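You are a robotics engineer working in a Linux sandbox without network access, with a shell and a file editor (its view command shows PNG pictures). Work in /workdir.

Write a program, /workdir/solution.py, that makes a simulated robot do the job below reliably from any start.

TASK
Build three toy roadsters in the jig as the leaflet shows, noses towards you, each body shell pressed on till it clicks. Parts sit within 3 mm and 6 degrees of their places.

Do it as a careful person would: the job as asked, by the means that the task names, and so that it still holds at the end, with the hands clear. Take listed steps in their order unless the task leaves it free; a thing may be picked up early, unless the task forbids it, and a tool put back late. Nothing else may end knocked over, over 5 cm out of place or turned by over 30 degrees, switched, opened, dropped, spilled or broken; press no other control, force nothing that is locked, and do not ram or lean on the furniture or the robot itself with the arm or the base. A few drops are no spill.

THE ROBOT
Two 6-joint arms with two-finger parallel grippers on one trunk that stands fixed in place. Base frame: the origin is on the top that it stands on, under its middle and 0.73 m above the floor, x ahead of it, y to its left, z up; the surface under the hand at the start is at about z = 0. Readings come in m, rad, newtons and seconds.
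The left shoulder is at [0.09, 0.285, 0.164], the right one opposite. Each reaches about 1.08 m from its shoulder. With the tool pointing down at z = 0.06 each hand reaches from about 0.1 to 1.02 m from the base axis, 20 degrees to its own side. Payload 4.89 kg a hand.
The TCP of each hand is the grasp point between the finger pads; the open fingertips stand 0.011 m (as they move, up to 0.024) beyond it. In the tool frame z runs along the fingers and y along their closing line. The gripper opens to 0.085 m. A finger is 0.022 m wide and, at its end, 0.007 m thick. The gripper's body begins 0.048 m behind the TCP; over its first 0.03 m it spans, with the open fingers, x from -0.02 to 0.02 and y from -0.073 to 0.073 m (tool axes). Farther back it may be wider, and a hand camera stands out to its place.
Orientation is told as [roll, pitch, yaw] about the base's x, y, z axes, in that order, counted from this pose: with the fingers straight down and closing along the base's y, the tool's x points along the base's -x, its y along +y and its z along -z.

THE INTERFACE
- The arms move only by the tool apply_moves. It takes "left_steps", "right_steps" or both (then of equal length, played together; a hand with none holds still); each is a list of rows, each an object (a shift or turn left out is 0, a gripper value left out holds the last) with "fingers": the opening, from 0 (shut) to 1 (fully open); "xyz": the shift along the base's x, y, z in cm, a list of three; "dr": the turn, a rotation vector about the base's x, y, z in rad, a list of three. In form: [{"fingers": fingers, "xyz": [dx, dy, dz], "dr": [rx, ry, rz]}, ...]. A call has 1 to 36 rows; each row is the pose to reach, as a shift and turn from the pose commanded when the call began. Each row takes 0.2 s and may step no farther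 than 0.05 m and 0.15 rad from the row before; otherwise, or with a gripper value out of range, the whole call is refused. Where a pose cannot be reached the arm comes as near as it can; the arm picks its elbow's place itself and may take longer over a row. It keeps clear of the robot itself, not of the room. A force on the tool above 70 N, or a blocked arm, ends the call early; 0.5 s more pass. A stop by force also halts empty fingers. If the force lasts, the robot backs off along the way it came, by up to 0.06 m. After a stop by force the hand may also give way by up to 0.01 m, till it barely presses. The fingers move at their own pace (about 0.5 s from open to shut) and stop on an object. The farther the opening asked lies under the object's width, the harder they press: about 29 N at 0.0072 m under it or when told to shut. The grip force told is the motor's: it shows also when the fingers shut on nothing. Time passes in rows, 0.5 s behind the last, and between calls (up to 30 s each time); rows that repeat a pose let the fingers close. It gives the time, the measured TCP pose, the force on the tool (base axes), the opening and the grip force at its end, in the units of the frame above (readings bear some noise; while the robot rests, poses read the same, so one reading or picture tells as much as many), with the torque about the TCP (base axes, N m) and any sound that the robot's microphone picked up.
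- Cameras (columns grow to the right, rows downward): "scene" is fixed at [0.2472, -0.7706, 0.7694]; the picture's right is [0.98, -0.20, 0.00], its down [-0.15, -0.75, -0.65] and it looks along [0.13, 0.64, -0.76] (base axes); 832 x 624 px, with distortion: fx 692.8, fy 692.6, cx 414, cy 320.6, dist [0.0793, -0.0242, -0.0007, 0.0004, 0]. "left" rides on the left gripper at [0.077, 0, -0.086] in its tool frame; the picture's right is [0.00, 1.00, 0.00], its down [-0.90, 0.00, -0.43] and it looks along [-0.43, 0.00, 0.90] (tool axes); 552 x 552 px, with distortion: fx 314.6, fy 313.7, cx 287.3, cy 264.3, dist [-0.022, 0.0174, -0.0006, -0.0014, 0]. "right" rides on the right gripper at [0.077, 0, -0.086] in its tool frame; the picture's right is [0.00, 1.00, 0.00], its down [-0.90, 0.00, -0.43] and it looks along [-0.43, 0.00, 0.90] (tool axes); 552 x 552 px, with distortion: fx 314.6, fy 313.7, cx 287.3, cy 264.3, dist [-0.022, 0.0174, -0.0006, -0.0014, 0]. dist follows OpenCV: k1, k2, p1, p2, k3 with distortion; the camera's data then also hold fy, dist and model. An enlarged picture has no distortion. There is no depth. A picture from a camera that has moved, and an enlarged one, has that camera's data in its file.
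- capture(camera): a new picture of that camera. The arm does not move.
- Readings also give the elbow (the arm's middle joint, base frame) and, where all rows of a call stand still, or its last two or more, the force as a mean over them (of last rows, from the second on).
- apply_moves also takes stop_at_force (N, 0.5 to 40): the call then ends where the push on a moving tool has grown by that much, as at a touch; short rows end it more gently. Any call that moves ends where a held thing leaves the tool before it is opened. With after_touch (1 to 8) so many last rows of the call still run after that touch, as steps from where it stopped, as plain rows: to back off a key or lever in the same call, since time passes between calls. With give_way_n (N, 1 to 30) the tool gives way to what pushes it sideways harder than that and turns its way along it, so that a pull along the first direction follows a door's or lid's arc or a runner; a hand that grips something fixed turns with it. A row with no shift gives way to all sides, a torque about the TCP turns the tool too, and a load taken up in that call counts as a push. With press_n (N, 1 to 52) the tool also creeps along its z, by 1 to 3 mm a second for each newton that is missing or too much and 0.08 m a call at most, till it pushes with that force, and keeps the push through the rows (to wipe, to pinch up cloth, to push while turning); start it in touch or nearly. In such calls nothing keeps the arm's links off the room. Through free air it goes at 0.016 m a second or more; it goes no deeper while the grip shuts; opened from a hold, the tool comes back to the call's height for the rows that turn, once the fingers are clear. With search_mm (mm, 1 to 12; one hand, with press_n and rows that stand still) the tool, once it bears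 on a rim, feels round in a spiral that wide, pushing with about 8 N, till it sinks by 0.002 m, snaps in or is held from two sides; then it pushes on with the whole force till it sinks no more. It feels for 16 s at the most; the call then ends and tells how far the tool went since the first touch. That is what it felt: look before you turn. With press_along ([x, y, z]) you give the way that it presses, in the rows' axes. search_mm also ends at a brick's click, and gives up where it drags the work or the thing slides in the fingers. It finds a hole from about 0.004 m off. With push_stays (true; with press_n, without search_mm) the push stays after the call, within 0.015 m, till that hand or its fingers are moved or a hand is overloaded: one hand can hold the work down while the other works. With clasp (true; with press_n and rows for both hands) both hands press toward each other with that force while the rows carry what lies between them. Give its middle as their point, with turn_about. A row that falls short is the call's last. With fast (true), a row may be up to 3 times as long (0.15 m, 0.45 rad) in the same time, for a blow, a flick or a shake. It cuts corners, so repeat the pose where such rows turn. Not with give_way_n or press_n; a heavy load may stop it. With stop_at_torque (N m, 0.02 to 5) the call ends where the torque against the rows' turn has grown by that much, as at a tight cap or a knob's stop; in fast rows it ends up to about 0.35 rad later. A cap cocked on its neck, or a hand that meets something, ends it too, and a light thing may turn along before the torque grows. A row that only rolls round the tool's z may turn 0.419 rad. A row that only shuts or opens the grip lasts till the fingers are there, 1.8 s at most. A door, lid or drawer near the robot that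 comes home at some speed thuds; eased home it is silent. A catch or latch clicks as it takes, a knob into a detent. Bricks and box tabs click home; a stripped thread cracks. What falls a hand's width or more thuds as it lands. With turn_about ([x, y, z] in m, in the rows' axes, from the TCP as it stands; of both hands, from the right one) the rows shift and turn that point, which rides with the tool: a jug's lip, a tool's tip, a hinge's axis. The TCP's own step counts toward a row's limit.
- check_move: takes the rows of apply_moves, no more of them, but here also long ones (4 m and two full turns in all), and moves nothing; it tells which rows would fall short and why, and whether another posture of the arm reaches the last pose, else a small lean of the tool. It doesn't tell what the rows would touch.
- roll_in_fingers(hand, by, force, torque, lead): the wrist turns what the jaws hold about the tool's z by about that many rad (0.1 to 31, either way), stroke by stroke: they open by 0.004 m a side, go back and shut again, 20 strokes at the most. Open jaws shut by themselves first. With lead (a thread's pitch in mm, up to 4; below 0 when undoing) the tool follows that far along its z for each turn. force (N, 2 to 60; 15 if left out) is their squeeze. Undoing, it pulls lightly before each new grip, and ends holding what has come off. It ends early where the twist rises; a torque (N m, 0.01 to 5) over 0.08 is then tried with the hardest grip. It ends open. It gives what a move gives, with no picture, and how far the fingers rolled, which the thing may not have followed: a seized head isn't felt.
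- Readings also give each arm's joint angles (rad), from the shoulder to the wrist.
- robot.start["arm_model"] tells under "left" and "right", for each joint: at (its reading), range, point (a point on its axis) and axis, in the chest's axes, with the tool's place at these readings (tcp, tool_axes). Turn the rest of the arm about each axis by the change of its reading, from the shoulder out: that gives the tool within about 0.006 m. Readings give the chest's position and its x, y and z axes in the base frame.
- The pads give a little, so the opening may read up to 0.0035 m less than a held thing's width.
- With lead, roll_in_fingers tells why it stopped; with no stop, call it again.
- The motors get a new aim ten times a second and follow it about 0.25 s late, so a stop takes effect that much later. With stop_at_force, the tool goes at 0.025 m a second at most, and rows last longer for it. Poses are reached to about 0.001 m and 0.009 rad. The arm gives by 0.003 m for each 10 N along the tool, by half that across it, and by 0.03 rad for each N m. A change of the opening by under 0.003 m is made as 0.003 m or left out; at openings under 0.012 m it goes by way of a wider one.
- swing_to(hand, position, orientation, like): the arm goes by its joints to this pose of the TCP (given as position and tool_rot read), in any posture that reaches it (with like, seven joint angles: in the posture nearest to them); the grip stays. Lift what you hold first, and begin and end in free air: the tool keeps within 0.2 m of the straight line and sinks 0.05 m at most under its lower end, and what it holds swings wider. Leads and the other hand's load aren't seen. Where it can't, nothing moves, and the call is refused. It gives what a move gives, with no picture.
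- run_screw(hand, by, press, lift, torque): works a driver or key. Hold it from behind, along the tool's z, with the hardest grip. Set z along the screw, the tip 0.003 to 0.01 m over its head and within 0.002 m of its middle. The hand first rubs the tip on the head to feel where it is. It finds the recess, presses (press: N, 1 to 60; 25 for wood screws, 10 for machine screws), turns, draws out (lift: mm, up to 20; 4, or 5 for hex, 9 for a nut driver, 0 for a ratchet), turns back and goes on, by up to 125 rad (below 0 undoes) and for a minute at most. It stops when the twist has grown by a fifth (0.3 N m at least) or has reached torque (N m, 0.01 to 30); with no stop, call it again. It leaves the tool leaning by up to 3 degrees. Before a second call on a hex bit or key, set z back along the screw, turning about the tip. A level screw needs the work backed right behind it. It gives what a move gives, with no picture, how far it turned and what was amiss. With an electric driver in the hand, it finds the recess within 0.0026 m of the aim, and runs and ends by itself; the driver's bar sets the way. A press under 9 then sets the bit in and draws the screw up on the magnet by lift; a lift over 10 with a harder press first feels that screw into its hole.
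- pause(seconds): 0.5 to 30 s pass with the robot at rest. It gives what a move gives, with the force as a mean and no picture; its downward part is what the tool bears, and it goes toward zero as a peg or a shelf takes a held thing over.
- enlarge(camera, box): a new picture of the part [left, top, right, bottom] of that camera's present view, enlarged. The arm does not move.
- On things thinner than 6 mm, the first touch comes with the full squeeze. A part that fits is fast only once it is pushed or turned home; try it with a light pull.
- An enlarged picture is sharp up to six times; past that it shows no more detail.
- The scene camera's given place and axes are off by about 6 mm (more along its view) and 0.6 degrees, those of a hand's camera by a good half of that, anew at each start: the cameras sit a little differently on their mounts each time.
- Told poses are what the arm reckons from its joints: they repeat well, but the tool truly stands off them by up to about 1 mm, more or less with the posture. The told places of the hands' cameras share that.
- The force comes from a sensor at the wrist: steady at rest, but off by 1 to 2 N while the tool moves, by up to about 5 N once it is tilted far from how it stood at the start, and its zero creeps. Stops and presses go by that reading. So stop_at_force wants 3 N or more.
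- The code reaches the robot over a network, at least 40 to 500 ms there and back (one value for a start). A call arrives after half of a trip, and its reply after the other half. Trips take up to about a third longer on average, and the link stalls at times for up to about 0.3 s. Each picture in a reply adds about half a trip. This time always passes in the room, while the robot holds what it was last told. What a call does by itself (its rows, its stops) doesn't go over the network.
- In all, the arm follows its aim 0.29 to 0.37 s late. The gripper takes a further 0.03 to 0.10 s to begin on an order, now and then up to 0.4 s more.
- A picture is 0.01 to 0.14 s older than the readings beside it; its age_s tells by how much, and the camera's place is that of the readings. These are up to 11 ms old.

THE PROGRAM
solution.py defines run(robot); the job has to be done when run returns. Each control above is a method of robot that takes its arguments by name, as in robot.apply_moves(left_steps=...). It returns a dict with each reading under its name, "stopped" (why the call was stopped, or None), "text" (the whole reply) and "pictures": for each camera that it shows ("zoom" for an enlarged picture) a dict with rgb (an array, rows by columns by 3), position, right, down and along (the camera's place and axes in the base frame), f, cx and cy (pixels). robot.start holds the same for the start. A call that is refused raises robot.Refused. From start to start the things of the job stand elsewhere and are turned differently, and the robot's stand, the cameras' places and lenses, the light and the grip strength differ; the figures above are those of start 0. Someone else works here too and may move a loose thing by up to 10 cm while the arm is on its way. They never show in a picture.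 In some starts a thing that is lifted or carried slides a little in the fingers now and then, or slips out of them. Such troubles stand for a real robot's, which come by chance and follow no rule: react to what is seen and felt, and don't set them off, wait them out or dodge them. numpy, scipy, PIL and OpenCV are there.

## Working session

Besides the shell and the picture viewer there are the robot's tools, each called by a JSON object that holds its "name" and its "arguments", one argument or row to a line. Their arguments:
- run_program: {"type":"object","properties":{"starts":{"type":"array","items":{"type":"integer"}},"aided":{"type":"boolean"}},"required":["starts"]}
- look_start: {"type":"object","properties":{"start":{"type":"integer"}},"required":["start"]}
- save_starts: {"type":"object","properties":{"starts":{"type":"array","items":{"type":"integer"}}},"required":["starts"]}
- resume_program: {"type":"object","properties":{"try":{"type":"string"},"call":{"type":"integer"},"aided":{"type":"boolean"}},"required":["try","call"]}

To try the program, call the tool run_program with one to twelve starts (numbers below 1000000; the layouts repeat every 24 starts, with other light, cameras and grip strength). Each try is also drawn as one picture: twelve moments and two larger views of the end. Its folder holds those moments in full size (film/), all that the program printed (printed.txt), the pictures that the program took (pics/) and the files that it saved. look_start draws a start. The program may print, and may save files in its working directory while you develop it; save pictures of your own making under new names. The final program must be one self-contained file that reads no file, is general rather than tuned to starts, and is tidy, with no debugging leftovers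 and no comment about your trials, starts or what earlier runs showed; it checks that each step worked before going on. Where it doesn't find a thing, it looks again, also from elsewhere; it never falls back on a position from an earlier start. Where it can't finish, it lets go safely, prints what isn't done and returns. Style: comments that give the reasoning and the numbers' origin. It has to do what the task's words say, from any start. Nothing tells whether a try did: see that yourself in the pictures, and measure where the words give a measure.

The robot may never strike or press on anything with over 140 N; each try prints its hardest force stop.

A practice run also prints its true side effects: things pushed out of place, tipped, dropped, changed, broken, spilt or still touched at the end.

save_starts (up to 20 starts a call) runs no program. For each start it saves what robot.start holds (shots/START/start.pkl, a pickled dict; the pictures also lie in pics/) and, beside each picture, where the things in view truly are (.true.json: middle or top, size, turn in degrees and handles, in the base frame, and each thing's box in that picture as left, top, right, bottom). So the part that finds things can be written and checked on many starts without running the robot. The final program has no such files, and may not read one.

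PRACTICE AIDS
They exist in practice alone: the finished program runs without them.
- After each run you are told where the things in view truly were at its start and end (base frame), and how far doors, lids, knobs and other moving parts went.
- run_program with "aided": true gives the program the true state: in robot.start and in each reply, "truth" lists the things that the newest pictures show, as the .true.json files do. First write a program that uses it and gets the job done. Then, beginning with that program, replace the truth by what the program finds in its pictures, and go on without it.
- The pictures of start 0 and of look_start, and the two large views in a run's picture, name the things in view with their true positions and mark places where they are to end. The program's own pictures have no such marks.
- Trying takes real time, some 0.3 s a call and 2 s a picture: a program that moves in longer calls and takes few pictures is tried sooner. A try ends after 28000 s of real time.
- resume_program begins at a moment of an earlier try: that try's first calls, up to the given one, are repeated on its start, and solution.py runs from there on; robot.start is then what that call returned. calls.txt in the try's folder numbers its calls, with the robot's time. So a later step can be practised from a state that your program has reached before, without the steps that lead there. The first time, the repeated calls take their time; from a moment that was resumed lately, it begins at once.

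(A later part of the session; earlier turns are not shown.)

```bash
cd /workdir && sed -n 660,1250p solution.py
```

```text
# ---------------------------------------------------------------- the arms

TOOL_DOWN = np.diag([-1.0, 1.0, -1.0, 1.0])
WIDE_OPEN = 0.085
# Link lengths from robot.start["arm_model"]: upper arm, forearm, the wrist's offset to the side and
# ahead, and wrist to TCP; then the last joint's range, less 0.1 rad.
UPPER_ARM, FOREARM, WRIST_ASIDE, WRIST_AHEAD, TOOL_LENGTH = 0.425, 0.392, 0.134, 0.1, 0.242
ROLL_LIMIT = 2.95
WRIST_RADIUS, SHOULDER_RADIUS = 0.06, 0.085     # check_move keeps their middles 0.14 apart
# Balls (x, y, z, radius in the tool frame) round palm, camera and wrist; then the knuckles.
BODY_BALLS = np.array([(0, 0, -0.11, 0.045), (0.08, 0, -0.098, 0.035), (0, 0, -0.17, 0.05),
                       (0, 0, -TOOL_LENGTH, WRIST_RADIUS)])
HAND_BALLS = np.array([*BODY_BALLS, (0, 0.047, -0.055, 0.026), (0, -0.047, -0.055, 0.026)])
ROW_SHIFT, ROW_TURN, ROWS_PER_CALL = 0.045, 0.14, 36    # just inside the limits of apply_moves
CARRY_SHIFT = 0.025     # a part is carried at 0.125 m/s

Posture = collections.namedtuple("Posture", "yaw balls shoulder")


class Trouble(Exception):
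    """A step did not work, but may do so another time."""


class Impasse(Exception):
    """The job cannot go on."""


def tool_pose(position, yaw=0.0, lean=0.0):
    """Fingers down, turned by yaw and leant about their closing line; lean > 0 lifts the camera."""
    return shift(*position) @ turn(z=yaw) @ turn(y=lean) @ TOOL_DOWN


def backed(pose, distance):
    """The tool, drawn as nearly upward as it can go without a pad nearing what it straddles."""
    closing = pose[:3, 1]
    return shift(*distance * unit((0, 0, 1) - closing[2] * closing)) @ pose


def difference(pose, origin):
    """The shift and the rotation vector, in base axes, that lead from origin to pose."""
    return np.concatenate([pose[:3, 3] - origin[:3, 3], rotation_vector(pose @ inverse(origin))])


def displaced(pose, change):
    """The inverse of `difference`."""
    return shift(*pose[:3, 3] + change[:3]) @ turn(*change[3:]) @ shift(*-pose[:3, 3]) @ pose


class Arm:
    """One arm with its gripper and camera."""

    def __init__(self, robot, name):
        self.robot, self.name = robot, name
        first_joint = robot.start["arm_model"][name]["point"][0]
        self.base = np.add(robot.start["chest position"], first_joint)
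        self.side = np.sign(self.base[1])
        self.read(robot.start)
        self.aim = self.pose
        self.trail = []     # the stops on its last way across the table
        self.load = None    # the part in the fingers, with its pose in the tool frame
        self.width = 0.0    # of the load, where it is gripped
        self.clicks = 0     # how many have been heard
        self.lens = robot.start["pictures"][name]
        # The told mount looks 25.5 degrees inwards; the true one is found by `calibrate`.
        self.told_mount = shift(0.077, 0, -0.086) @ turn(y=-25.5 * DEG) @ turn(z=90 * DEG)
        self.mount = self.told_mount
        # Folded beside the stand, with the shoulder turned away from the parts.
        self.rest = tool_pose((-0.05, 0.2 * self.side, 0.38), -1.5 * self.side)

    def read(self, reply):
        self.reply = reply
        self.pose = shift(*reply[self.name + "_position"])
        self.pose[:3, :3] = Rotation.from_euler("xyz", reply[self.name + "_tool_rot"]).as_matrix()
        self.pose = self.pose @ TOOL_DOWN
        self.gap = reply[self.name + "_finger_gap"]

    @property
    def resting(self):
        return np.allclose(self.pose, self.rest, atol=0.03)

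    def carried(self, pose):
        """The load in the base frame, with the tool at that pose."""
        return self.load.at(pose @ self.load.pose)

    def posture(self, pose):
        """The arm at a tool pose, elbow up, or None if out of reach.

        Gives the hand's yaw as the joints wind it, balls round hand and wrist, and the shoulder.
        """
        down = pose[:3, 2]
        wrist = pose[:3, 3] - TOOL_LENGTH * down - self.base
        radius = np.hypot(*wrist[:2])
        if radius < WRIST_ASIDE + 0.02:
            return None
        swing = np.arctan2(wrist[1], wrist[0]) + self.side * np.arcsin(WRIST_ASIDE / radius)
        across = np.array([-np.sin(swing), np.cos(swing), 0.0])
        ahead = unit(np.cross(down, across))
        roll = np.arctan2(np.cross(ahead, pose[:3, 0]) @ down, -ahead @ pose[:3, 0])
        shoulder = -self.side * WRIST_ASIDE * across
        joint = wrist - WRIST_AHEAD * ahead
        stretch = np.linalg.norm(joint - shoulder)
        if abs(roll) > ROLL_LIMIT or stretch > UPPER_ARM + FOREARM - 0.008:
            return None
        balls = np.vstack([np.column_stack([apply(pose, HAND_BALLS[:, :3]), HAND_BALLS[:, 3]]),
                           (*self.base + joint, WRIST_RADIUS),
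                           (*self.base + joint - shoulder, WRIST_RADIUS)])
        yaw = swing + roll + wrap(heading(pose) - swing - roll)
        return Posture(yaw, balls, self.base + shoulder)

    def line(self, start, end, pace=ROW_SHIFT):
        """Rows along a straight line, turning the way round that the last joint allows."""
        ends = [self.posture(pose) for pose in (start, end)]
        yaws = [heading(start), heading(start) + wrap(heading(end) - heading(start))]
        if all(ends):
            yaws = [posture.yaw for posture in ends]
        a, b = (np.array([*pose[:3, 3], yaw, *rotation_vector(turn(z=-yaw) @ pose @ TOOL_DOWN)])
                for pose, yaw in zip((start, end), yaws))
        length, angle = np.linalg.norm((b - a)[:3]), np.linalg.norm((b - a)[3:])
        rows = int(max(length / pace, angle / ROW_TURN)) + 1
        return [shift(*x[:3]) @ turn(z=x[3]) @ turn(*x[4:]) @ TOOL_DOWN
                for x in np.linspace(a, b, rows + 1)[1:]]

    def way(self, *stops, pace=None):
        """Rows through the stops; each is held for a row, lest the lagging arm cut the corner."""
        pace = pace or (CARRY_SHIFT if self.load else ROW_SHIFT)
        rows, start = [], self.aim
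        for stop in stops:
            if stop is stops[-1] or not np.allclose(stop, start, atol=1e-3):
                rows += self.line(start, stop, pace) + [stop]
                start = stop
        return rows

    def steps(self, poses, gap=None):
        changes = [difference(pose, self.aim) for pose in poses]
        for before, change in zip(changes, changes[1:]):
            # Past half a turn a rotation vector flips over, which would read as a jump.
            if np.linalg.norm(change[3:] - before[3:]) > np.pi:
                change[3:] -= 2 * np.pi * unit(change[3:])
        fingers = {} if gap is None else {"fingers": float(np.clip(gap / WIDE_OPEN, 0.0, 1.0))}
        rows = [{"xyz": (100 * change[:3]).tolist(), "dr": change[3:].tolist(), **fingers}
                for change in changes]
        return {self.name + "_steps": rows}

    def reaches(self, poses):
        """Whether the robot itself finds that it can follow these rows."""
        picked = poses[::-1][::len(poses) // ROWS_PER_CALL + 1][::-1]
        try:
            return "fall short" not in self.robot.check_move(**self.steps(picked))["text"]
        except self.robot.Refused:
            return False

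    def follow(self, poses, gap=None, **options):
        """Play the rows; gives why they were stopped, or None."""
        for first in range(0, len(poses), ROWS_PER_CALL):
            rows = poses[first:first + ROWS_PER_CALL]
            try:
                self.read(self.robot.apply_moves(**self.steps(rows, gap), **options))
            except self.robot.Refused as refusal:
                raise Trouble(f"a move was refused: {refusal}") from refusal
            # Rows count from the commanded pose, which is not told. The arm settles within 0.5 mm
            # and 0.005 rad of it, so only a greater miss shows that the command itself has changed.
            miss = difference(self.pose, rows[-1])
            changed = np.abs(miss) > [0.8 * MM] * 3 + [0.01] * 3
            self.aim = displaced(rows[-1], np.where(changed, miss, 0.2 * miss))
            self.clicks += "snap" in str(self.reply.get("heard"))
            if self.load and ("left the tool" in str(self.reply["stopped"]) or not self.holds):
                lost, self.load = self.load, None
                raise Trouble(f"the {lost.kind.name} slipped out of the fingers")
            if self.reply["stopped"]:
                break
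        return self.reply["stopped"]

    def move(self, *stops, gap=None):
        if self.follow(self.way(*stops), gap):
            raise Trouble(f"the {self.name} arm was {self.reply['stopped']}")

    def feel(self, goal, force, pace=2 * MM):
        """Go slowly to the goal; gives whether a touch of that force ended the move."""
        return bool(self.follow(self.way(goal, pace=pace), stop_at_force=force))

    def set_gap(self, gap):
        self.follow([self.aim] * 3, gap)

    @property
    def holds(self):
        """The pads give by up to 3.5 mm; empty fingers go on to the opening asked for."""
        return -5 * MM < self.gap - self.width < 3 * MM

    def grip(self, width):
        """The fingers press their hardest from 7.2 mm under a thing's width."""
        self.width = width
        self.set_gap(width - 8 * MM)

    def release(self, gap=None):
        """Let go and back away. Opening by 8 mm is enough, and too little to touch a neighbour."""
        self.load = None
        self.set_gap(gap or max(self.width, self.gap) + 8 * MM)
        self.move(backed(self.aim, 0.05))

    def look(self, points=None):
        """A view of the whole picture, or one that is enlarged to just hold the points."""
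        size = self.lens["rgb"].shape[0]
        box = [0, 0, size, size]
        if points is not None:
            seen = apply(inverse(self.pose @ self.mount), points)
            pixels = self.lens["f"] * seen[:, :2] / np.maximum(seen[:, 2:], 0.02)
            pixels = np.clip(pixels + (self.lens["cx"], self.lens["cy"]), 0, size)
            # A sixth of the picture is the smallest box that still gains detail.
            side = int(np.clip(np.ptp(pixels, axis=0).max() + 20, size / 6, size))
            corner = np.clip((pixels.min(0) + pixels.max(0) - side) / 2, 0, size - side).astype(int)
            box = [*corner.tolist(), *(corner + side).tolist()]
        picture = self.robot.enlarge(camera=self.name, box=box)["pictures"]["zoom"]
        # The camera's axes are told with more digits than the tool's angles.
        axes = np.column_stack([picture["right"], picture["down"], picture["along"]])
        tool = self.pose.copy()
        tool[:3, :3] = Rotation.from_matrix(axes @ self.told_mount[:3, :3].T).as_matrix()
        return View(picture, Thing(hand_shape(round(self.gap / MM)), tool), self.mount)


# ---------------------------------------------------------------- getting about

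OVER_PARTS = 0.056  # 12 mm over the windscreen of a finished roadster, the tallest thing but one
OVER_ALL = 0.33     # a TCP height at which the fingertips clear the leaflet, the tallest thing
WALL = 0.68         # the window sill behind the table begins at x = 0.70
FROM_ABOVE = (15, 30, 0, -15)   # leans in degrees; at 15, a hand's camera looks straight down
MIDDLE = np.array([0.29, 0.0, 0.0])     # of the stretch of table that both arms reach well


def raised(pose, height):
    """The pose, lifted to that height if it is lower."""
    return shift(z=max(height - pose[2, 3], 0.0)) @ pose


def finger_room(pose, gap, things):
    """How far fingers, palm and camera are from the table and the things."""
    points = apply(pose, hand_shape(round(gap / MM)).points)
    centres, radii = apply(pose, BODY_BALLS[:, :3]), BODY_BALLS[:, 3]
    things = [thing for thing in things if np.linalg.norm(thing.middle - pose[:3, 3]) < 0.25]
    return min([points[:, 2].min(), (centres[:, 2] - radii).min()]
               + [thing.distance(points).min() for thing in things]
               + [(cdist(thing.points, centres) - radii).min() for thing in things])


def clear_of_parts(arm, pose):
    """The pose, lifted if need be till the hand, open or shut, and its load pass over all parts."""
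    lowest = [finger_room(pose, gap, []) for gap in (0, WIDE_OPEN)]
    if arm.load:
        lowest.append(arm.carried(pose).bottom)
    return shift(z=max(OVER_PARTS - min(lowest), 0.0)) @ pose


class Slot:
    """The place of one part: a seat on the part in another slot, which for a chassis is the jig."""

    def __init__(self, kind=None, base=None, seat=None, nest=None):
        self.kind, self.base, self.seat, self.nest = kind, base, seat, nest
        self.part = None
        self.fault = None   # what is amiss with a part that is in
        self.attempts = 0
        self.searched = 0   # the number of places searched since a part for it was last in hand
        self.tried = []     # the tool's poses in the grips that have been tried for it

    def __str__(self):
        end = ("front ", "", "rear ")[int(np.sign(self.seat[0, 3])) + 1]
        return f"{end}{self.kind.name} of roadster {self.nest + 1}"

    @property
    def pose(self):
        return self.base.part.pose @ self.seat


class Bench:
    """What is known to stand on the table, and the arms' ways over it. One arm works at a time."""

    def __init__(self, robot):
        self.arms = [Arm(robot, name) for name in ("right", "left")]
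        self.at_work = self.arms[0]
        self.fixtures = [Thing(stand_shape(), np.eye(4))]
        self.fixtures += [Thing(pedestal_shape(), shift(*arm.base[:2])) for arm in self.arms]
        self.housings = [Thing(housing_shape(), shift(*arm.base[:2])) for arm in self.arms]
        self.loose = []
        self.rack = []      # the axles as they lay at first
        self.unseen = []    # places where something went wrong and that are yet to be looked at
        self.jig_seen_by = {}   # each arm's reckoning has errors of its own
        self.root = Slot()
        self.slots = [Slot(CHASSIS, self.root, shift(y=(nest - 1) * NEST_PITCH * MM) @ seat, nest)
                      for nest in range(3) for seat in CHASSIS.seats]
        self.slots += [Slot(kind, base, seat, base.nest)
                       for kind in KINDS[1:] for base in self.slots for seat in kind.seats]

    @property
    def jig(self):
        return self.root.part

    @property
    def assembly(self):
        """The jig, then the parts that are in it."""
        return [slot.part for slot in (self.root, *self.slots) if slot.part]

    @property
    def wanted(self):
        """How many parts of each kind are not yet in the jig."""
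        return collections.Counter(slot.kind for slot in self.slots if not slot.part)

    def roadster(self, nest):
        return [slot.part for slot in self.slots if slot.part and slot.nest == nest]

    def around(self, part):
        """The other things that are near enough to hide some of the part from a hand above it."""
        return [thing for thing in self.loose + self.assembly + self.fixtures if thing is not part
                and np.linalg.norm(thing.middle - part.middle) < thing.shape.radius + 0.08]

    def nearest_first(self, point):
        return sorted(self.arms, key=lambda arm: np.linalg.norm(arm.base - point))

    def room(self, arm, pose, gap):
        """How far each piece of hand, wrist and load is from the tall things and the shoulder."""
        posture = arm.posture(pose)
        if posture is None:
            return np.array([-1.0])
        pads = apply(pose, mirrored("y", (0, gap / 2, tip_reach(gap) - 0.012)))
        balls = np.vstack([posture.balls, np.insert(pads, 3, 0.017, axis=1)])
        if arm.load:
            balls = np.vstack([balls, np.insert(arm.carried(pose).corners, 3, 0.012, axis=1)])
        centres, radii = balls[:, :3], balls[:, 3]
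        distances = [thing.distance(centres) for thing in self.fixtures + self.housings]
        distances.append(np.linalg.norm(centres - posture.shoulder, axis=1) - SHOULDER_RADIUS)
        distances.append(WALL - centres[:, 0])
        # The wrist's joints are drums, whose rims stand up to 0.025 out of their balls.
        distances.append(np.where(radii < WRIST_RADIUS, np.inf, centres[:, 2] - OVER_PARTS - 0.025))
        return np.min(distances, axis=0) - radii

    def routes(self, arm, start, goal, height, gap):
        """Lists of stops that lead up, across and down to the goal in free air; shortest first."""
        def rows_through(stops):
            return [row for a, b in zip(stops, stops[1:]) for row in arm.line(a, b)]

        height = max(height, *(clear_of_parts(arm, shift(z=-pose[2, 3]) @ pose)[2, 3]
                               for pose in (start, goal)))
        # What is too near to something at the outset must at least come no nearer.
        least = np.minimum(self.room(arm, start, gap), 0.0) - MM
        # Over the jig, or just beyond it, there is room to turn the hand.
        hubs = MIDDLE + [(0, 0.1 * arm.side, 0), (0.1, 0.05, 0)]
        for (x, y, _), level in itertools.product(hubs, (height, height + 0.1, OVER_ALL)):
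            up, over = raised(start, level), raised(goal, level)
            direct = arm.line(up, over)
            hub = np.array([x, y, max(up[2, 3], over[2, 3])])
            before, halfway, after = (shift(*hub - pose[:3, 3]) @ pose
                                      for pose in (up, direct[len(direct) // 2], over))
            for via in ([], [halfway], [before, after], [tool_pose(hub)]):
                across = [up, *via, over]
                # A load that is tipped on the way may hang lower than it does at either end.
                sag = max((clear_of_parts(arm, row) - row)[2, 3] for row in rows_through(across))
                stops = [shift(z=sag) @ stop for stop in across] + [goal]
                if all((self.room(arm, row, gap) >= least).all()
                       for row in rows_through([start] + stops)):
                    yield stops

    def make_way(self, arm):
        """Fold the other arm away."""
        for other in self.arms:
            if other is not arm:
                self.park(other)
        self.at_work = arm

    def park(self, arm):
        """Fold an arm away; out of a tight corner, it first goes back the way it came."""
        while not (arm.resting or self.go(arm, arm.rest)):
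            if not arm.trail:
                raise Trouble(f"the {arm.name} arm finds no way to its rest")
            stop = arm.trail.pop()
            arm.move(raised(arm.aim, stop[2, 3]), stop)

    def go(self, arm, goal, height=0.0, gap=None, onward=()):
        """Take the hand to the goal, crossing at that height or more; gives whether there is a way.

        It does not set out unless it could go on from there to the `onward` poses.
        """
        if self.room(arm, goal, gap or arm.gap).min() < 0:
            return False
        for stops in itertools.islice(self.routes(arm, arm.aim, goal, height, gap or arm.gap), 5):
            if arm.reaches(arm.way(*stops, *onward)):
                arm.trail = []
                arm.move(*stops, gap=gap)
                arm.trail = stops[:-2]
                return True
        return False

    def face(self, arm, point, distance, leans=FROM_ABOVE, yaws=(0, 45, -45, 90, -90)):
        """Aim the arm's camera at the point; gives whether any of these turns and leans can."""
        for yaw, lean in itertools.product(yaws, leans):
            pose = tool_pose((0, 0, 0), -arm.side * yaw * DEG, lean * DEG)
            # The middle of what the fingers leave free lies 12 degrees above the optical axis.
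            target = apply(pose @ arm.mount @ turn(x=12 * DEG), (0, 0, distance))
            pose = shift(*point - target) @ pose
            if self.room(arm, pose, WIDE_OPEN).min() > 0.01 and self.go(arm, pose, gap=WIDE_OPEN):
                return True
        return False

    def view_of(self, place, distance=0.32, leans=FROM_ABOVE):
        """A whole picture of a place, or None. From 0.32 m it shows 0.5 by 0.3 m at 1 px per mm."""
        for arm in self.nearest_first(place):
            self.make_way(arm)
            if self.face(arm, place, distance, leans):
                return arm.look()
        return None


# ---------------------------------------------------------------- finding

# Places that together show the table within reach, then the same ground again from between them.
SURVEY = [np.array([x, y, 0.0]) for x, y in (
    (0.2, -0.3), (0.41, -0.3), (0.2, 0.3), (0.43, 0.3), (0.2, 0), (0.45, 0), (0.3, -0.5),
    (0.3, 0.5), (0.12, -0.18), (0.12, 0.18), (0.56, 0.2), (0.54, 0.45))]
SURE = 0.45         # the merit that true parts reach in a survey, and clutter does not
BY_CHANCE = 0.35    # among the parts in the jig, this much of any contour lies on some edge


def find_large(view, shape, step, screens):
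    """The best match of a large thing that faces the robot within 45 degrees, or None."""
    poses = [turn(z=angle) for angle in np.arange(-45 * DEG, 45 * DEG, step / shape.radius)]
    found = []
    for _, pose in scan(view, shape, poses, step, screens, 2)[:8]:
        thing = Thing(shape, pose)
        # The camera's mount is not yet known, which shows as an error in height and tilt.
        doubt = spread(8, 8, 8, 1, 1, 3)
        thing.pose = align([view], [thing], pose, doubt, (6, 5, 4, 3, 2, 1.5), screens) @ pose
        # Two edges of a wall fit a corner of the leaflet well, so it counts how much of it is seen.
        thing.merit = view.support([thing], screens) * min(1.0, 1.5 * view.share(thing, screens))
        found.append(thing)
    return max((thing for thing in found if thing.merit > SURE), key=MERIT, default=None)


def find_leaflet(bench):
    """Note where the leaflet stands, looking from above it, so that the hands can keep off it."""
    for arm in bench.arms:
        arm.move(raised(arm.aim, OVER_ALL))
    for (y, lean), arm in itertools.product(((0.25, -10), (0.12, -20), (0.4, -5)), bench.arms):
        if bench.go(arm, tool_pose((0.3, y * arm.side, 0.38), 0, lean * DEG), OVER_ALL, WIDE_OPEN):
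            view = arm.look()
            leaflet = find_large(view, LEAFLET, 8 * MM, bench.fixtures)
            if leaflet:
                # The margin is for the camera's mount, which is not yet calibrated.
                bench.fixtures.append(Thing(leaflet_shape(margin=8), leaflet.pose))
                return
    raise Trouble("the leaflet is not in sight, so the hands cannot be kept off it")


def find_jig(bench):
    for place in (MIDDLE, *SURVEY):
        view = bench.view_of(place)
        jig = view and find_large(view, JIG, 4 * MM, bench.fixtures)
        if jig:
            bench.root.part = jig
            return
    raise Trouble("the jig is not in sight")


def calibrate(bench, arm):
    """Find the camera's true mount, and the jig's place, from views of the jig from several sides.

    The told mount is up to a centimetre off, and the parts have less than 1 mm of play.
    """
    bench.make_way(arm)
    jig = bench.jig
    guess = np.concatenate([np.zeros(6), jig.pose[:2, 3], [heading(jig.pose)]])
    doubt = np.concatenate([spread(3, 3, 6, 0.4, 0.4, 0.4), [5 * MM, 5 * MM, DEG]])
    sightings = []

    def unpack(x):
        return arm.told_mount @ nudge(x[:6]), shift(*x[6:8]) @ turn(z=x[8])

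    def misses(x):
        mount, pose = unpack(x)
        errors = [(view.pixels(apply(inverse(view.hand.pose @ mount) @ pose, points)) - pixels)
                  / view.scale(jig.middle) / MM for view, points, pixels in sightings]
        return np.concatenate([np.concatenate(errors).ravel(), (x - guess) / doubt])

    # Turning the hand tells the mount's error from the jig's; the last three are spares.
    for yaw, lean, distance in ((0, 20, 0.24), (0, -10, 0.17), (90, 0, 0.19), (170, 0, 0.18),
                                (130, 15, 0.22), (50, 10, 0.2), (-30, 0, 0.2)):
        if not bench.face(arm, jig.middle, distance, (lean, lean + 15), (yaw, yaw - 30)):
            continue
        view = arm.look(apply(jig.pose, grid(0.06, 0.1, 0.02)))
        poses = [shift(*depth * MM * view.camera[:3, 2]) @ turned(jig.pose, angle * DEG)
                 for depth in range(-20, 21, 4) for angle in (-1, 0, 1)]
        seen = best_fit([view], jig, poses, grid(0.016, 0.016, 2 * MM), 2.5 * MM,
                        spread(6, 6, 6, 2, 2, 2))
        if seen.merit > 0.7:
            points = view.outline([seen])[0][::5]
            sightings.append((view, apply(inverse(seen.pose), points), view.project(points)))
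            arm.mount, jig.pose = unpack(least_squares(misses, guess, x_scale=MM).x)
        if len(sightings) == 4:
            bench.jig_seen_by[arm] = jig.pose
            return
    raise Trouble(f"the {arm.name} camera does not see the jig from enough sides")


def refit_assembly(bench, view, nest=None, screens=()):
    """Move the jig and all in it to where this view sees them, then one roadster within its nest.

    The jig is screwed down, but the arm's errors vary with its posture, and a chassis has 0.6 mm
    of play.
    """
    def refit(things, doubt, screens):
        motion = align([view], things, things[0].pose, doubt, (2, 1.5, 1, 0.7, 0.6), screens)
        for thing in things:
            thing.pose = motion @ thing.pose

    back = bench.jig_seen_by[bench.at_work] @ inverse(bench.jig.pose)
    for thing in bench.assembly:
        thing.pose = back @ thing.pose
    refit(bench.assembly, spread(0.6, 0.6, 0.4, 0.05, 0.05, 0.2), screens)
    if bench.roadster(nest):
        refit(bench.roadster(nest), spread(0.7, 0.4, 0.01, 0.01, 0.01, 0.5), [bench.jig, *screens])


def refit_lying(view, part, reach, screens):
    """A part that lies flat, as it fits best near where it is believed to be, either way round."""
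    round_ = part.kind is AXLE
    poses = [turned(part.pose, (angle + flip) * DEG)
             for angle in np.linspace(-7.5, 7.5, 7) for flip in ((0,) if round_ else (0, 180))]
    doubt = spread(3, 3, 3, 2, 0.01, 4) if round_ else spread(3, 3, 1, 0.5, 0.5, 4)
    return best_fit([view], part, poses, grid(reach, reach, 1.2 * MM), 1.2 * MM, doubt, screens, 5)


def refit_askew(views, part, screens):
    """The same for a part that may lean on something, at any height."""
    round_ = part.kind is AXLE
    ray, middle = unit(part.middle - views[0].eye), shift(*part.shape.middle)
    angles = (-7 * DEG, 0, 7 * DEG)
    poses = [part.pose @ middle @ turn(*tip) @ inverse(middle)
             for tip in itertools.product(angles, (0,) if round_ else angles, angles)]
    shifts = np.concatenate([grid(0.006, 0.006, 1.5 * MM) + depth * MM * ray
                             for depth in range(-6, 7, 3)])
    doubt = spread(5, 5, 5, 8, 0.01 if round_ else 8, 8)
    poses = [pose for _, pose in best_matches(views, part.shape, poses, shifts, 1.5 * MM, 4)]
    return best_fit(views, part, poses, IN_PLACE, 1.5 * MM, doubt, screens, 3)


def right_way_round(view, part, screens):
    """The part, or the part turned end for end if that is better backed where the two differ.

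    Only the bevels and the bumper tell a chassis's nose, which is a tenth of its contour.
    """
    if part.kind is AXLE:
        return part
    other = best_fit([view], part, [part.pose @ turn(z=np.pi)], grid(0.004, 0.004, MM), MM,
                     spread(3, 3, 3, 3, 3, 3), screens, 2)
    contours = [view.outline([fit], screens) for fit in (part, other)]
    pixels = [view.project(points) for points, _, _ in contours]
    apart = cdist(*pixels) > MM * view.scale(part.middle)
    backings = [view.backing(*(column[own] for column in contour), least=8)
                for contour, own in zip(contours, (apart.all(1), apart.all(0)))]
    return other if backings[1] > backings[0] + 0.15 and other.merit > part.merit - 0.02 else part


def parts_in(view, kind, screens):
    """The likely parts of a kind that stand upright on the table (or lie in the rack) in a view."""
    lying = shift(z=(WHEEL_RADIUS + RACK_FLOOR) * MM) if kind is AXLE else np.eye(4)
    poses = [turn(z=angle * DEG) @ lying for angle in range(0, 180 if kind is AXLE else 360, 6)]
    tried = []
    for score, pose in scan(view, kind.shape, poses, 3 * MM, screens, 3 * len(kind.seats))[:24]:
        if score > 0.22 and all(np.linalg.norm(pose[:3, 3] - place) > 7 * MM for place in tried):
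            tried.append(pose[:3, 3])
            part = refit_lying(view, kind.at(pose), 0.01, screens)
            # An axle's few edges also fit a piece of any larger part fairly well.
            part.merit -= 0.1 * (kind is AXLE)
            if part.merit > SURE and view.share(part, screens) > 0.4:
                yield part


def lies_flat(part):
    """Whether the part stands upright on the table or in the rack."""
    return tilt(part.pose) < 3 * DEG and part.bottom < (RACK_FLOOR + 3) * MM


def near(one, other):
    return np.linalg.norm(one.middle - other.middle) < one.shape.radius + other.shape.radius


def overlap(one, other):
    """Whether two things take up the same room, more than a touch would explain."""
    return near(one, other) and any(
        (a.distance(b.points) < 0).mean() > 0.1
        or np.linalg.norm(a.middle - b.middle) < 0.006 and a.kind is b.kind
        for a, b in ((one, other), (other, one)))


def take_stock(bench, found):
```

```bash
cd /workdir && sed -n 1250,1832p solution.py
```

```text
def take_stock(bench, found):
    """Keep the best of the old and new matches, as many of each kind as are not yet in the jig."""
    wanted, kept = bench.wanted, []
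    for part in sorted(bench.loose + found, key=MERIT, reverse=True):
        # A fit may be 2 mm too low. A shell is hollow, and may have other parts within it.
        lifted = part.at(shift(z=2 * MM) @ part.pose)
        solid = [thing for thing in bench.assembly
                 if part.kind is not SHELL or thing.kind in (None, SHELL)]
        if wanted[part.kind] and not (any(overlap(part, other) for other in kept)
                                      or any(overlap(lifted, other) for other in solid)):
            wanted[part.kind] -= 1
            kept.append(part)
    bench.loose = kept


def survey(bench, place):
    """Look at a place for parts that lie flat."""
    view = bench.view_of(place)
    if view:
        screens = bench.fixtures + bench.assembly
        for part in bench.loose:
            # What should be found again counts for little if it is not.
            if lies_flat(part) and view.share(part, screens) > 0.8:
                part.merit *= 0.7
        take_stock(bench, [part for kind in bench.wanted for part in parts_in(view, kind, screens)])


def attitudes(kind, yaws, pitches, rolls):
    """Poses of a part about its middle, from angles in degrees."""
    centred = shift(*-kind.shape.middle)
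    return [turn(z=yaw * DEG) @ turn(y=pitch * DEG) @ turn(x=roll * DEG) @ centred
            for yaw, pitch, roll in itertools.product(yaws, pitches, rolls)]


def stray_sites(view, kind, place):
    """Middles and turns (degrees) of what looks most like such a part within 0.12 m of a place."""
    poses = attitudes(kind, range(0, 180, 5), (0,), range(0, 360, 30))
    # Its lowest corner is taken to be 8 mm up, between the table and the nests.
    poses = [shift(z=0.008 - kind.at(pose).bottom) @ pose for pose in poses]
    tiles = place + grid(TILE / 2, TILE / 2, TILE / 2)[[0, 2, 6, 8]]
    sites = []
    for _, pose in scan(view, kind.shape, poses, 3 * MM, (), 60, tiles):
        middle, yaw = kind.at(pose).middle, np.arctan2(pose[1, 0], pose[0, 0]) / DEG
        if all(np.linalg.norm(middle - other) > 0.015 or 20 < (yaw - angle) % 180 < 160
               for other, angle in sites):
            sites.append((middle, yaw))
    return sites[:7]


def stray_at(views, kind, middle, yaw):
    """The better fits of a part at a site, of those on each of its sides and either way round."""
    round_ = kind is AXLE
    # The second view tells how far up the first one's ray it is, as high as a roadster's top.
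    rise = (views[0].eye - middle) / (views[0].eye - middle)[2]
    shifts = np.concatenate([grid(0.003, 0.003, 0.003) + height * MM * rise
                             for height in range(0, 37, 3)])
    doubt = spread(5, 5, 5, 10, 0.01 if round_ else 10, 10)
    fits = []
    for flip, side in itertools.product((0,) if round_ else (0, 180), (0, 90, 180, 270)):
        poses = attitudes(kind, yaw + flip + np.array([-4, 0, 4]),
                          (0,) if round_ else range(-24, 25, 12), range(side - 36, side + 37, 18))
        poses = [shift(*middle - (middle[2] + kind.at(pose).bottom) * rise) @ pose
                 for pose in poses]
        fits.append(best_fit(views, kind.at(poses[0]), poses, shifts, 3 * MM, doubt, count=2))
    fits = [fit for fit in fits if fit.bottom > -5 * MM]
    return [fit for fit in fits if fit.merit > max(0.3, max(map(MERIT, fits)) - 0.2)]


def rolled_up(axle):
    """An axle is the same however it has rolled; this gives the one with its z most nearly up."""
    up = axle.pose[2, :3]
    return axle.at(axle.pose @ turn(y=np.arctan2(up[0], up[2])))


def refit_stray(views, part, known):
    """The part as it fits both views best, with a merit that is wary of the clutter around it."""
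    screens = [thing for thing in known if near(part, thing)]
    part = refit_askew(views, rolled_up(part) if part.kind is AXLE else part, screens)
    part.merit *= min(1.0, 0.4 + min(view.share(part, screens) for view in views))
    # A part on its back shows little but its outline, and so fits an upright one fairly well.
    part.merit -= 0.1 * (tilt(part.pose) > 120 * DEG)
    if screens:
        seen_through = np.mean([view.transparency(part, screens) for view in views])
        part.merit -= max(0.0, seen_through - BY_CHANCE)
    return part


def is_borne(part, things):
    """Whether the part lies on the table, on the rack or on one of the things."""
    gaps = [a.distance(b.points).min() for thing in things if near(part, thing)
            for a, b in ((part, thing), (thing, part))]
    return part.bottom > -3 * MM and (part.bottom < 12 * MM or min(gaps, default=1.0) < 4 * MM)


def find_strays(bench, views, kind, place):
    """Note the parts of a kind that two views of a place show, however they lie."""
    known = bench.assembly + [part for part in bench.loose if part.kind is not kind]
    for view in views:
        view.explained = view.project(view.outline(known)[0])
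    # A part may also have dropped straight into a seat.
    seated = [kind.at(slot.pose) for slot in bench.slots
              if slot.kind is kind and slot.base.part and not slot.part]
    likely = [part for part in bench.loose + seated if part.kind is kind
              and all(view.share(part, bench.fixtures) > 0.7 for view in views)]
    guesses = [part for site in stray_sites(views[0], kind, place)
               for part in stray_at(views, kind, *site)]
    fits = [refit_stray(views, part, known) for part in likely + guesses]
    found = [part for part in fits
             if part.merit > SURE and is_borne(part, bench.assembly + bench.loose)]
    bench.loose = [part for part in bench.loose if part not in likely]
    take_stock(bench, found)


def recount(bench, views):
    """Empty the slots whose parts have been knocked out, and give them.

    Only the top part of each roadster is checked: while it is in, so are those under it.
    """
    emptied = []
    for slot in reversed(bench.slots):
        if slot.part and bench.roadster(slot.nest)[-1].kind is slot.kind:
            screens = bench.around(slot.part)
            seen = best_fit(views, slot.part, [slot.part.pose], grid(0.002, 0.003, MM), MM,
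                            spread(1, 1, 0.5, 1, 1, 2), screens)
            if all(view.share(seen, screens) > 0.5 and view.support([seen], screens) < BY_CHANCE
                   for view in views):
                slot.part = None
                emptied.append(slot)
    return emptied


def seek_strays(bench, kind, place):
    """Look closely, from above and from 30 degrees aside, where a part may have fallen."""
    views = [bench.view_of(place, 0.24, leans) for leans in ((15, 22, 8), (-15, 45, -25))]
    if all(views):
        refit_assembly(bench, views[-1])
        find_strays(bench, views, kind, place)
        emptied = recount(bench, views)
        for other in bench.wanted - collections.Counter(part.kind for part in bench.loose):
            if other is not kind:
                find_strays(bench, views, other, place)
        if emptied:
            raise Trouble(f"the {emptied[-1]} has been knocked out of its seat")


# ---------------------------------------------------------------- picking up

HOVER = 0.07    # this far above its grip, a part is in the middle of the hand's picture
SEEN = 0.55     # from close by, a true fit has a support of 0.65 to 0.9; one 1 mm off has less
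# In a tight place the fingers may go aside, stop short, and open less beyond the part's width (mm).
LEEWAYS = list(itertools.product((0, 7, -7), (0, 2, 3.5, 5), (12, 8, 5)))

Grip = collections.namedtuple("Grip", "cost arm part pinch hold gap")


def holds_of(pinch):
    """The tool's poses on the part for a pinch: either way round, at several leans."""
    leans = (0,) if pinch.snug else (0, 10, 20, 30, 42, 57, -12, -25, -40)
    for flip, lean in itertools.product((0, np.pi), np.multiply(leans, DEG)):
        # A leaning pad's lower corner, 11 mm from its middle, takes the place of its tip.
        yield (pinch.frame @ shift(z=11 * MM * abs(np.sin(lean))) @ turn(z=flip) @ turn(y=lean)
               @ TOOL_DOWN @ shift(z=-tip_reach(pinch.width)))


def grips(bench, part, seat=None):
    """The ways to hold a part that leave room where it lies: to put it into a seat, or else any."""
    neighbours = [thing for thing in bench.loose + bench.assembly if thing is not part]
    pinches = part.kind.pinches if seat is None else part.kind.pinches[:1]
    leeways = LEEWAYS if seat is None else LEEWAYS[:6]
    for pinch in pinches:
        for arm, hold in itertools.product(bench.arms, holds_of(pinch)):
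            poses = [pose @ hold for pose in (part.pose, seat) if pose is not None]
            slant = max(tilt(pose @ TOOL_DOWN) for pose in poses)
            room = min(bench.room(arm, backed(pose, back), pinch.width + 12 * MM).min()
                       for pose in poses for back in (0, HOVER))
            if slant > 62 * DEG or room < 0:
                continue
            if pinch.slant:
                slant = tilt(inverse(pinch.frame) @ hold @ TOOL_DOWN)
            for aside, short, spare in leeways:
                gap, eased = pinch.width + spare * MM, hold @ shift(aside * MM, 0, -short * MM)
                if aside and pinch.snug:
                    break
                if finger_room(part.pose @ eased, gap, neighbours) > MM:
                    # The right slant counts most; then room to spare, a short reach, the same arm.
                    cost = (abs(slant - pinch.slant) / (10 * DEG) + 100 * max(0.02 - room, 0)
                            + abs(aside) / 3 + short + (12 - spare) / 4
                            + 2 * np.linalg.norm(part.middle - arm.base) + 0.5 * arm.resting
                            + 0.1 * abs(heading(poses[-1])) - 2 * part.merit)
                    yield Grip(cost, arm, part, pinch, eased, gap)
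                    break


def reach_for(bench, slot):
    """Bring a hand over the part that is best taken for the slot; gives the grip, or None.

    Whatever has fallen on the jig comes first, since it is in the way.
    """
    def cost(grip):
        """A grip that has been tried, and has left the part where it was, gives way to others."""
        changes = [difference(grip.part.pose @ grip.hold, pose) for pose in slot.tried]
        repeats = sum((np.abs(change) < spread(6, 6, 6, 6, 6, 6)).all() for change in changes)
        return grip.cost + 3 * repeats

    fallen = [part for part in bench.loose
              if bench.jig.distance(part.corners * (1, 1, 0)).min() < MM]
    fitting = [part for part in bench.loose if part.kind is slot.kind]
    for parts, seat in (([part for part in fallen if part in fitting], slot.pose), (fallen, None),
                        (fitting, slot.pose), (fitting, None)):
        options = [grip for part in parts for grip in grips(bench, part, seat)]
        for grip in sorted(options, key=cost)[:10]:
            bench.make_way(grip.arm)
            pose = grip.part.pose @ grip.hold
            if bench.go(grip.arm, backed(pose, HOVER), gap=grip.gap, onward=[pose]):
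                return grip
    return None


def surroundings(part, margin):
    return np.concatenate([part.corners + offset for offset in grid(margin, margin, margin)])


def search_on(bench, slot):
    """Look at one more place: first all over the table for parts that lie flat, then for any."""
    nests = [other.pose[:3, 3] * (1, 1, 0) for other in bench.slots if other.kind is CHASSIS]
    searches = [functools.partial(survey, bench, place) for place in SURVEY]
    searches += [functools.partial(seek_strays, bench, slot.kind, place)
                 for place in nests + SURVEY]
    if slot.searched == len(searches):
        raise Impasse(f"no {slot.kind.name} is to be found within reach")
    slot.searched += 1
    searches[slot.searched - 1]()


def close_in(bench, slot):
    """Get a hand over a part for the slot, and see from close by just how that lies."""
    for _ in range(4):
        while (grip := reach_for(bench, slot)) is None:
            search_on(bench, slot)
        part, screens = grip.part, bench.around(grip.part)
        view = grip.arm.look(surroundings(part, 0.012))
        fits = [refit_lying(view, part, 0.012, screens)] if tilt(part.pose) < 3 * DEG else []
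        if not fits or fits[0].merit < 0.65:
            fits.append(refit_askew([view], part, screens))
        seen = right_way_round(view, max(fits, key=MERIT), screens)
        if seen.merit < SEEN:
            bench.loose.remove(part)
            raise Trouble(f"the {part.kind.name} is not where it was seen")
        change = np.linalg.norm(seen.corners - part.corners, axis=1).max()
        part.pose, part.merit = seen.pose, seen.merit
        # The grip was chosen for the old pose: it stands if little has changed and there is room.
        neighbours = [thing for thing in bench.loose + bench.assembly if thing is not part]
        if change < 8 * MM and finger_room(part.pose @ grip.hold, grip.gap, neighbours) > 0.3 * MM:
            return grip
    raise Trouble(f"the {slot.kind.name} looks different each time")


def pick(bench, grip):
    """Close the fingers on the part that the hand hovers over, and see that they have it."""
    _, arm, part, pinch, hold, _ = grip
    kind, pose = part.kind, part.pose @ hold
    arm.move(backed(pose, 0.03))
    if arm.feel(pose, 6, pace=3 * MM) and np.linalg.norm(difference(arm.pose, pose)[:3]) > 3 * MM:
        arm.move(backed(arm.aim, 0.05))
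        raise Trouble(f"the fingers met something beside the {kind.name}")
    arm.grip(pinch.width)
    # The closing fingers centre the part and square it; only x, z and pitch stay as they were.
    miss = inverse(arm.pose) @ pose
    miss = shift(miss[0, 3], 0, miss[2, 3]) @ turn(y=rotation_vector(miss)[1])
    arm.load = kind.at(miss @ inverse(hold))
    if pinch is SHELL.pinches[0]:
        arm.load.shape = shell_shape(round(arm.gap / pinch.width, 2))
    # A part that is only to be laid down again need not sit exactly.
    if not (arm.holds and (pinch is not kind.pinches[0]
                           or refit_load(arm, arm.look(part.corners), bench.around(part)))):
        arm.release()
        raise Trouble(f"the fingers did not get hold of the {kind.name} as planned")
    bench.loose.remove(part)
    draw_out(bench, arm)


def draw_out(bench, arm):
    """If an arm's base or shoulder overhangs the load, first draw it out low over the table."""
    def covered(pose):
        lifted = clear_of_parts(arm, pose)
        points = arm.carried(lifted).points
        return (bench.room(arm, lifted, arm.gap).min() < 0
                or any(housing.distance(points).min() < 0.012 for housing in bench.housings))

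    def free(pose):
        load = arm.carried(pose)
        gaps = [part.distance(load.points).min() for part in bench.loose if near(load, part)]
        return min([finger_room(pose, arm.gap, bench.loose)] + gaps) > MM

    if covered(arm.aim):
        start = shift(z=3 * MM) @ arm.aim
        for offset in sorted(grid(0.07, 0.07, 0.007), key=np.linalg.norm):
            goal = shift(*offset) @ start
            rows = arm.line(start, goal, 5 * MM)
            if (not covered(goal) and bench.room(arm, goal, arm.gap).min() > 0
                    and all(map(free, rows)) and arm.reaches(rows)):
                arm.move(start)
                arm.feel(goal, 8, pace=4 * MM)
                return


def refit_load(arm, view, screens=()):
    """See how the load sits in the fingers, where it may slide or tip; gives whether it is seen."""
    part, tool = arm.carried(view.hand.pose), view.hand.pose
    # The pads hold it about 6 mm behind their tips.
    pivot = tool @ shift(z=tip_reach(arm.gap) - 6 * MM)
    # An axle that is held by its ends turns without showing it.
    spins = part.kind is AXLE and arm.width == AXLE.pinches[0].width
    poses = [pivot @ turn(y=pitch * DEG) @ inverse(pivot) @ part.pose
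             for pitch in ((0,) if spins else range(-44, 45, 2))]
    shifts = grid(0.012, 0.008, 0.8 * MM)[:, [0, 2, 1]] @ tool[:3, :3].T
    pitch = 0.01 if spins else 1
    stayed = best_fit([view], part, [part.pose], IN_PLACE, 0.8 * MM,
                      spread(0.4, 0.5, 0.3, 0.7, pitch, 0.7), screens, frame=pivot)
    poses = [pose for _, pose in best_matches([view], part.shape, poses, shifts, 0.8 * MM, 8)]
    slid = best_fit([view], part, poses, IN_PLACE, 0.8 * MM, spread(3, 0.7, 3, 1.5, 4 * pitch, 1.5),
                    screens, 8, pivot)
    seen = slid if slid.merit > stayed.merit + 0.04 else stayed
    if seen.merit > SEEN:
        arm.load.pose = inverse(tool) @ seen.pose
    return seen.merit > SEEN


def free_spots(bench, radius, start):
    """Places on the table between the arms with that much room around them, nearest first."""
    spots = MIDDLE + (0.05, 0, 0) + grid(0.12, 0.24, 0.03)
    things = [bench.jig] + bench.fixtures + bench.loose + bench.rack
    room = np.min([thing.distance(spots + (0, 0, 0.005)) for thing in things], axis=0)
    lack = np.maximum(radius - room, 0)
    return spots[np.argsort(50 * lack + np.linalg.norm(spots - start, axis=1))][:5]


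def layings(arm):
    """The tool's attitudes, with an opening for each, in which the load may be let go; best first.

    A part tips upright from 54 degrees on its side, or from 72 on its end: between the fingers,
    which open wide for it. One that cannot be turned that far is laid down as it was taken.
    """
    for angle in range(0, 73, 6):
        gap = WIDE_OPEN if angle > 30 else None
        for sign in (1, -1) if angle else (1,):
            yield turn(y=sign * angle * DEG) @ inverse(arm.load.pose), gap
            if 0 < angle <= 54:
                yield turn(x=sign * angle * DEG) @ inverse(arm.load.pose), None
    yield shift(*-arm.carried(arm.aim).middle) @ arm.aim, None


def set_down(arm):
    """Lower the load till it bears on whatever is right under it, and let go."""
    arm.feel(shift(z=-arm.carried(arm.aim).bottom) @ arm.aim, 4)
    arm.release()


def lay_down(bench, arm):
    """Lay the load on a free spot of the table, as nearly upright as the hand can turn it there.

    Gives the spot. With no way to any, the load is left where it is, for another grip.
    """
    load = arm.carried(arm.aim)
    spots = free_spots(bench, load.shape.radius + 0.03, load.middle)
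    for pose, gap in layings(arm):
        gap = gap or arm.width + 14 * MM
        lowest, fingers = arm.carried(pose).bottom, finger_room(pose, gap, [])
        # A hand that reaches under the part leaves it that far to fall.
        if lowest - fingers > 6 * MM:
            continue
        for spot, angle in itertools.product(spots, (0, 45, -45, 90, -90, 135, -135, 180)):
            goal = (shift(*spot[:2], -min(lowest, fingers - MM))
                    @ turn(z=heading(arm.aim) - heading(pose) + angle * DEG) @ pose)
            if (all(bench.room(arm, backed(goal, back), gap).min() > 0 for back in (0, 0.05))
                    and finger_room(goal, gap, bench.loose + bench.assembly + bench.rack) > 0
                    and bench.go(arm, shift(z=0.02) @ goal, onward=[goal])):
                arm.feel(goal, 5)
                arm.release(gap)
                return spot
    set_down(arm)
    return load.middle * (1, 1, 0)


# ---------------------------------------------------------------- putting in

def line_up(bench, arm, slot):
    """Bring the load over its seat, seeing both in one picture."""
    name = slot.kind.name
    for _ in range(4):
        goal = slot.pose @ inverse(arm.load.pose)
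        if finger_room(goal, arm.gap, bench.assembly) < -0.8 * MM:
            raise Trouble(f"the {name} has slid so that the fingers would be in its way")
        over = shift(z=OVER_PARTS - arm.carried(goal).bottom) @ goal
        if not bench.go(arm, over, onward=[goal]):
            raise Trouble(f"there is no way to the jig with the {name}")
        view = arm.look(np.concatenate([arm.carried(arm.pose).corners,
                                        apply(slot.pose, grid(0.04, 0.04, 0.04))]))
        if not refit_load(arm, view):
            raise Trouble(f"the {name} is not in the fingers as it was taken")
        part = arm.carried(view.hand.pose)
        refit_assembly(bench, view, slot.nest, [part])
        change = difference(slot.pose @ inverse(arm.load.pose), goal)
        if (np.abs(change) < spread(3, 3, 2, 3, 3, 3)).all():
            return
    raise Trouble(f"the {name} keeps sliding in the fingers")


def rock_in(bench, arm, goal):
    """Rock the load along its nest, about the tool pose `goal`, with a light push down.

    A chassis that is 1 mm off stays with one end on a stop. That lifts its middle by only 0.9 mm,
    too little to be felt or seen for sure. Once it is in, the arm gives by 2 mm under 13 N.
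    """
    arm.follow([shift(*x * MM * bench.jig.pose[:2, 0], -MM) @ goal
                for x in np.repeat((-2, 2.4, 0), 3)])


def insert(bench, arm, slot):
    """Lower the load into its seat. If it bears too high up, lift it and aim a little aside."""
    for again, x in enumerate((0, 0, 0.8, -0.8)):
        line_up(bench, arm, slot)
        goal = slot.pose @ shift(x * MM) @ inverse(arm.load.pose)
        # An axle's thin rod must not be pressed on the floor: it is let go 2 mm short, in its slot.
        depth = 2 * MM if slot.kind is AXLE else -1.5 * MM
        if not arm.feel(shift(z=slot.kind.entry) @ goal, 6, pace=5 * MM):
            arm.feel(shift(z=depth) @ goal, 6, pace=1.5 * MM)
        miss = inverse(slot.pose) @ arm.carried(arm.pose).pose
        if miss[2, 3] < slot.kind.bears:
            if slot.kind is CHASSIS:
                rock_in(bench, arm, slot.pose @ inverse(arm.load.pose))
            return
        if again and miss[2, 3] > min(slot.kind.entry, 13 * MM):    # no rim of a seat stands higher
            raise Trouble(f"something is in the way of the {slot}")
    raise Trouble(f"the {slot} does not go in")


def press_home(arm, clicks):
    """Press down, harder each time, till one more click is heard; push fits take 6 to 24 N."""
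    for force in (18, 27, 36, 48):
        if arm.clicks == clicks:
            arm.follow([arm.aim] * 10, press_n=force, press_along=[0, 0, -1])
    return arm.clicks > clicks


def renest(bench, arm, chassis):
    """If the chassis in that slot has left its nest, lift the whole roadster back by its shell."""
    if np.linalg.norm(difference(chassis.part.pose, chassis.pose)[:2]) > 1.4 * MM:
        back = chassis.pose @ inverse(chassis.part.pose)
        home = back @ arm.pose
        # The arm still bears down, and has given by 0.3 mm for each newton.
        give = 0.3 * MM * arm.reply[arm.name + "_ft_force"][2]
        arm.move(shift(z=give + 3 * MM) @ arm.aim)
        arm.move(shift(z=3 * MM) @ home)
        arm.feel(shift(z=-1.5 * MM) @ home, 6)
        rock_in(bench, arm, home)
        for part in bench.roadster(chassis.nest):
            part.pose = back @ part.pose


def look_at_seat(bench, arm, slot):
    """The part as it fits best in or just over the slot."""
    part = slot.kind.at(slot.pose)
    view = arm.look(np.concatenate([part.corners, apply(slot.pose, grid(0.06, 0.06, 0.06))]))
    refit_assembly(bench, view, slot.nest, [part])
    shifts = np.concatenate([grid(0.004, 0.003, MM) + (0, 0, z * MM) for z in range(10)])
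    doubt = spread(2, 1, 1, 2, 0.01 if slot.kind is AXLE else 2, 2)
    screens = bench.around(part)
    seated = best_fit([view], part, [slot.pose], grid(0.002, 0.002, MM), MM,
                      doubt * (1, 1, 0.4, 1, 1, 1), screens)
    proud = best_fit([view], part, [slot.pose], shifts, MM, doubt, screens)
    # A fit may stray along the line of sight, but no part can be lower than its seat.
    better = proud.merit > seated.merit + 0.04 and proud.pose[2, 3] > slot.pose[2, 3] - MM
    part = right_way_round(view, proud if better else seated, screens)
    return part


def fill(bench, slot):
    """Fetch a part, put it into the slot, and see that it sits there.

    A part that cannot be put in the way it had to be taken stays in the hand, to be laid down.
    """
    grip = close_in(bench, slot)
    slot.tried.append(grip.part.pose @ grip.hold)
    pick(bench, grip)
    slot.searched = 0
    if grip.pinch is not slot.kind.pinches[0]:
        return
    arm, clicks = grip.arm, grip.arm.clicks
    insert(bench, arm, slot)
    if slot.kind is SHELL:
        if press_home(arm, clicks):
            renest(bench, arm, slot.base)
        else:
            slot.fault = "was not heard to click"
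    arm.release()
    part = look_at_seat(bench, arm, slot)
    miss = difference(part.pose, slot.pose)
    # A seated part is within its play. A shell is fast by now, and is judged with its roadster.
    seated = part.merit > SEEN and (np.abs(miss) < spread(1.2, 1.6, 1.5, 2.3, 2, 4)).all()
    if not seated and slot.kind is not SHELL:
        raise Trouble(f"the {slot} is not in its seat")
    slot.part = part.at(displaced(slot.pose, seated * miss * (1, 1, 0, 0, 0, 1)))


# ---------------------------------------------------------------- the job

ATTEMPTS = 16   # for one part; then the job is given up


def get_bearings(bench):
    find_leaflet(bench)
    find_jig(bench)
    for arm in bench.arms:
        calibrate(bench, arm)
        for place in SURVEY[:4]:
            if place[1] * arm.side > 0:
                survey(bench, place)
    bench.rack = [part.at(part.pose) for part in bench.loose if part.kind is AXLE]


def tidy_up(bench, kind):
    """Empty the hand, and look how things lie there and wherever something went wrong."""
    if bench.at_work.load:
        bench.unseen.append(lay_down(bench, bench.at_work))
    while bench.unseen:
        place = bench.unseen.pop()
        survey(bench, place)
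        seek_strays(bench, kind, place)


def build(bench):
    """Fill the slots in the leaflet's order."""
    while slot := next((slot for slot in bench.slots if not slot.part), None):
        if slot.attempts == ATTEMPTS:
            raise Impasse(f"the {slot} failed {ATTEMPTS} times")
        slot.attempts += 1
        try:
            tidy_up(bench, slot.kind)
            fill(bench, slot)
        except Trouble as trouble:
            print(f"Trying again: {trouble}.")
            bench.unseen.append(bench.at_work.pose[:3, 3] * (1, 1, 0))


def inspect(bench):
    """Look at the finished roadsters, and note any that is off by the task's 3 mm or 6 degrees."""
    arm = bench.at_work
    if not bench.face(arm, bench.jig.middle, 0.24):
        raise Trouble("the finished roadsters cannot be looked at")
    view = arm.look(bench.jig.corners)
    refit_assembly(bench, view)
    for slot in bench.slots:
        if slot.kind is SHELL:
            seen = refit_lying(view, slot.part, 0.005, bench.around(slot.part))
            miss = difference(seen.pose, slot.base.pose @ slot.seat)
            offset, angle = np.linalg.norm(miss[:3]), np.linalg.norm(miss[3:])
            if seen.merit < SURE or offset > 3 * MM or angle > 6 * DEG:
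                slot.fault = "is not seen in its place"


def withdraw(bench, arm):
    """Set down whatever the hand still holds, right where it is, and fold the arm away."""
    try:
        if arm.load:
            set_down(arm)
        bench.park(arm)
    except Trouble as trouble:
        print(f"The {arm.name} arm stays where it is: {trouble}.")


def run(robot):
    bench = Bench(robot)
    try:
        get_bearings(bench)
        build(bench)
        inspect(bench)
    except (Trouble, Impasse, robot.Refused) as reason:
        print(f"Stopped: {reason}.")
    withdraw(bench, bench.at_work)
    undone = [f"the {slot} {slot.fault or 'is not in'}" for slot in bench.slots
              if slot.fault or not slot.part]
    print("Not done: " + "; ".join(undone) + "." if undone else "Three roadsters stand in the jig.")
```

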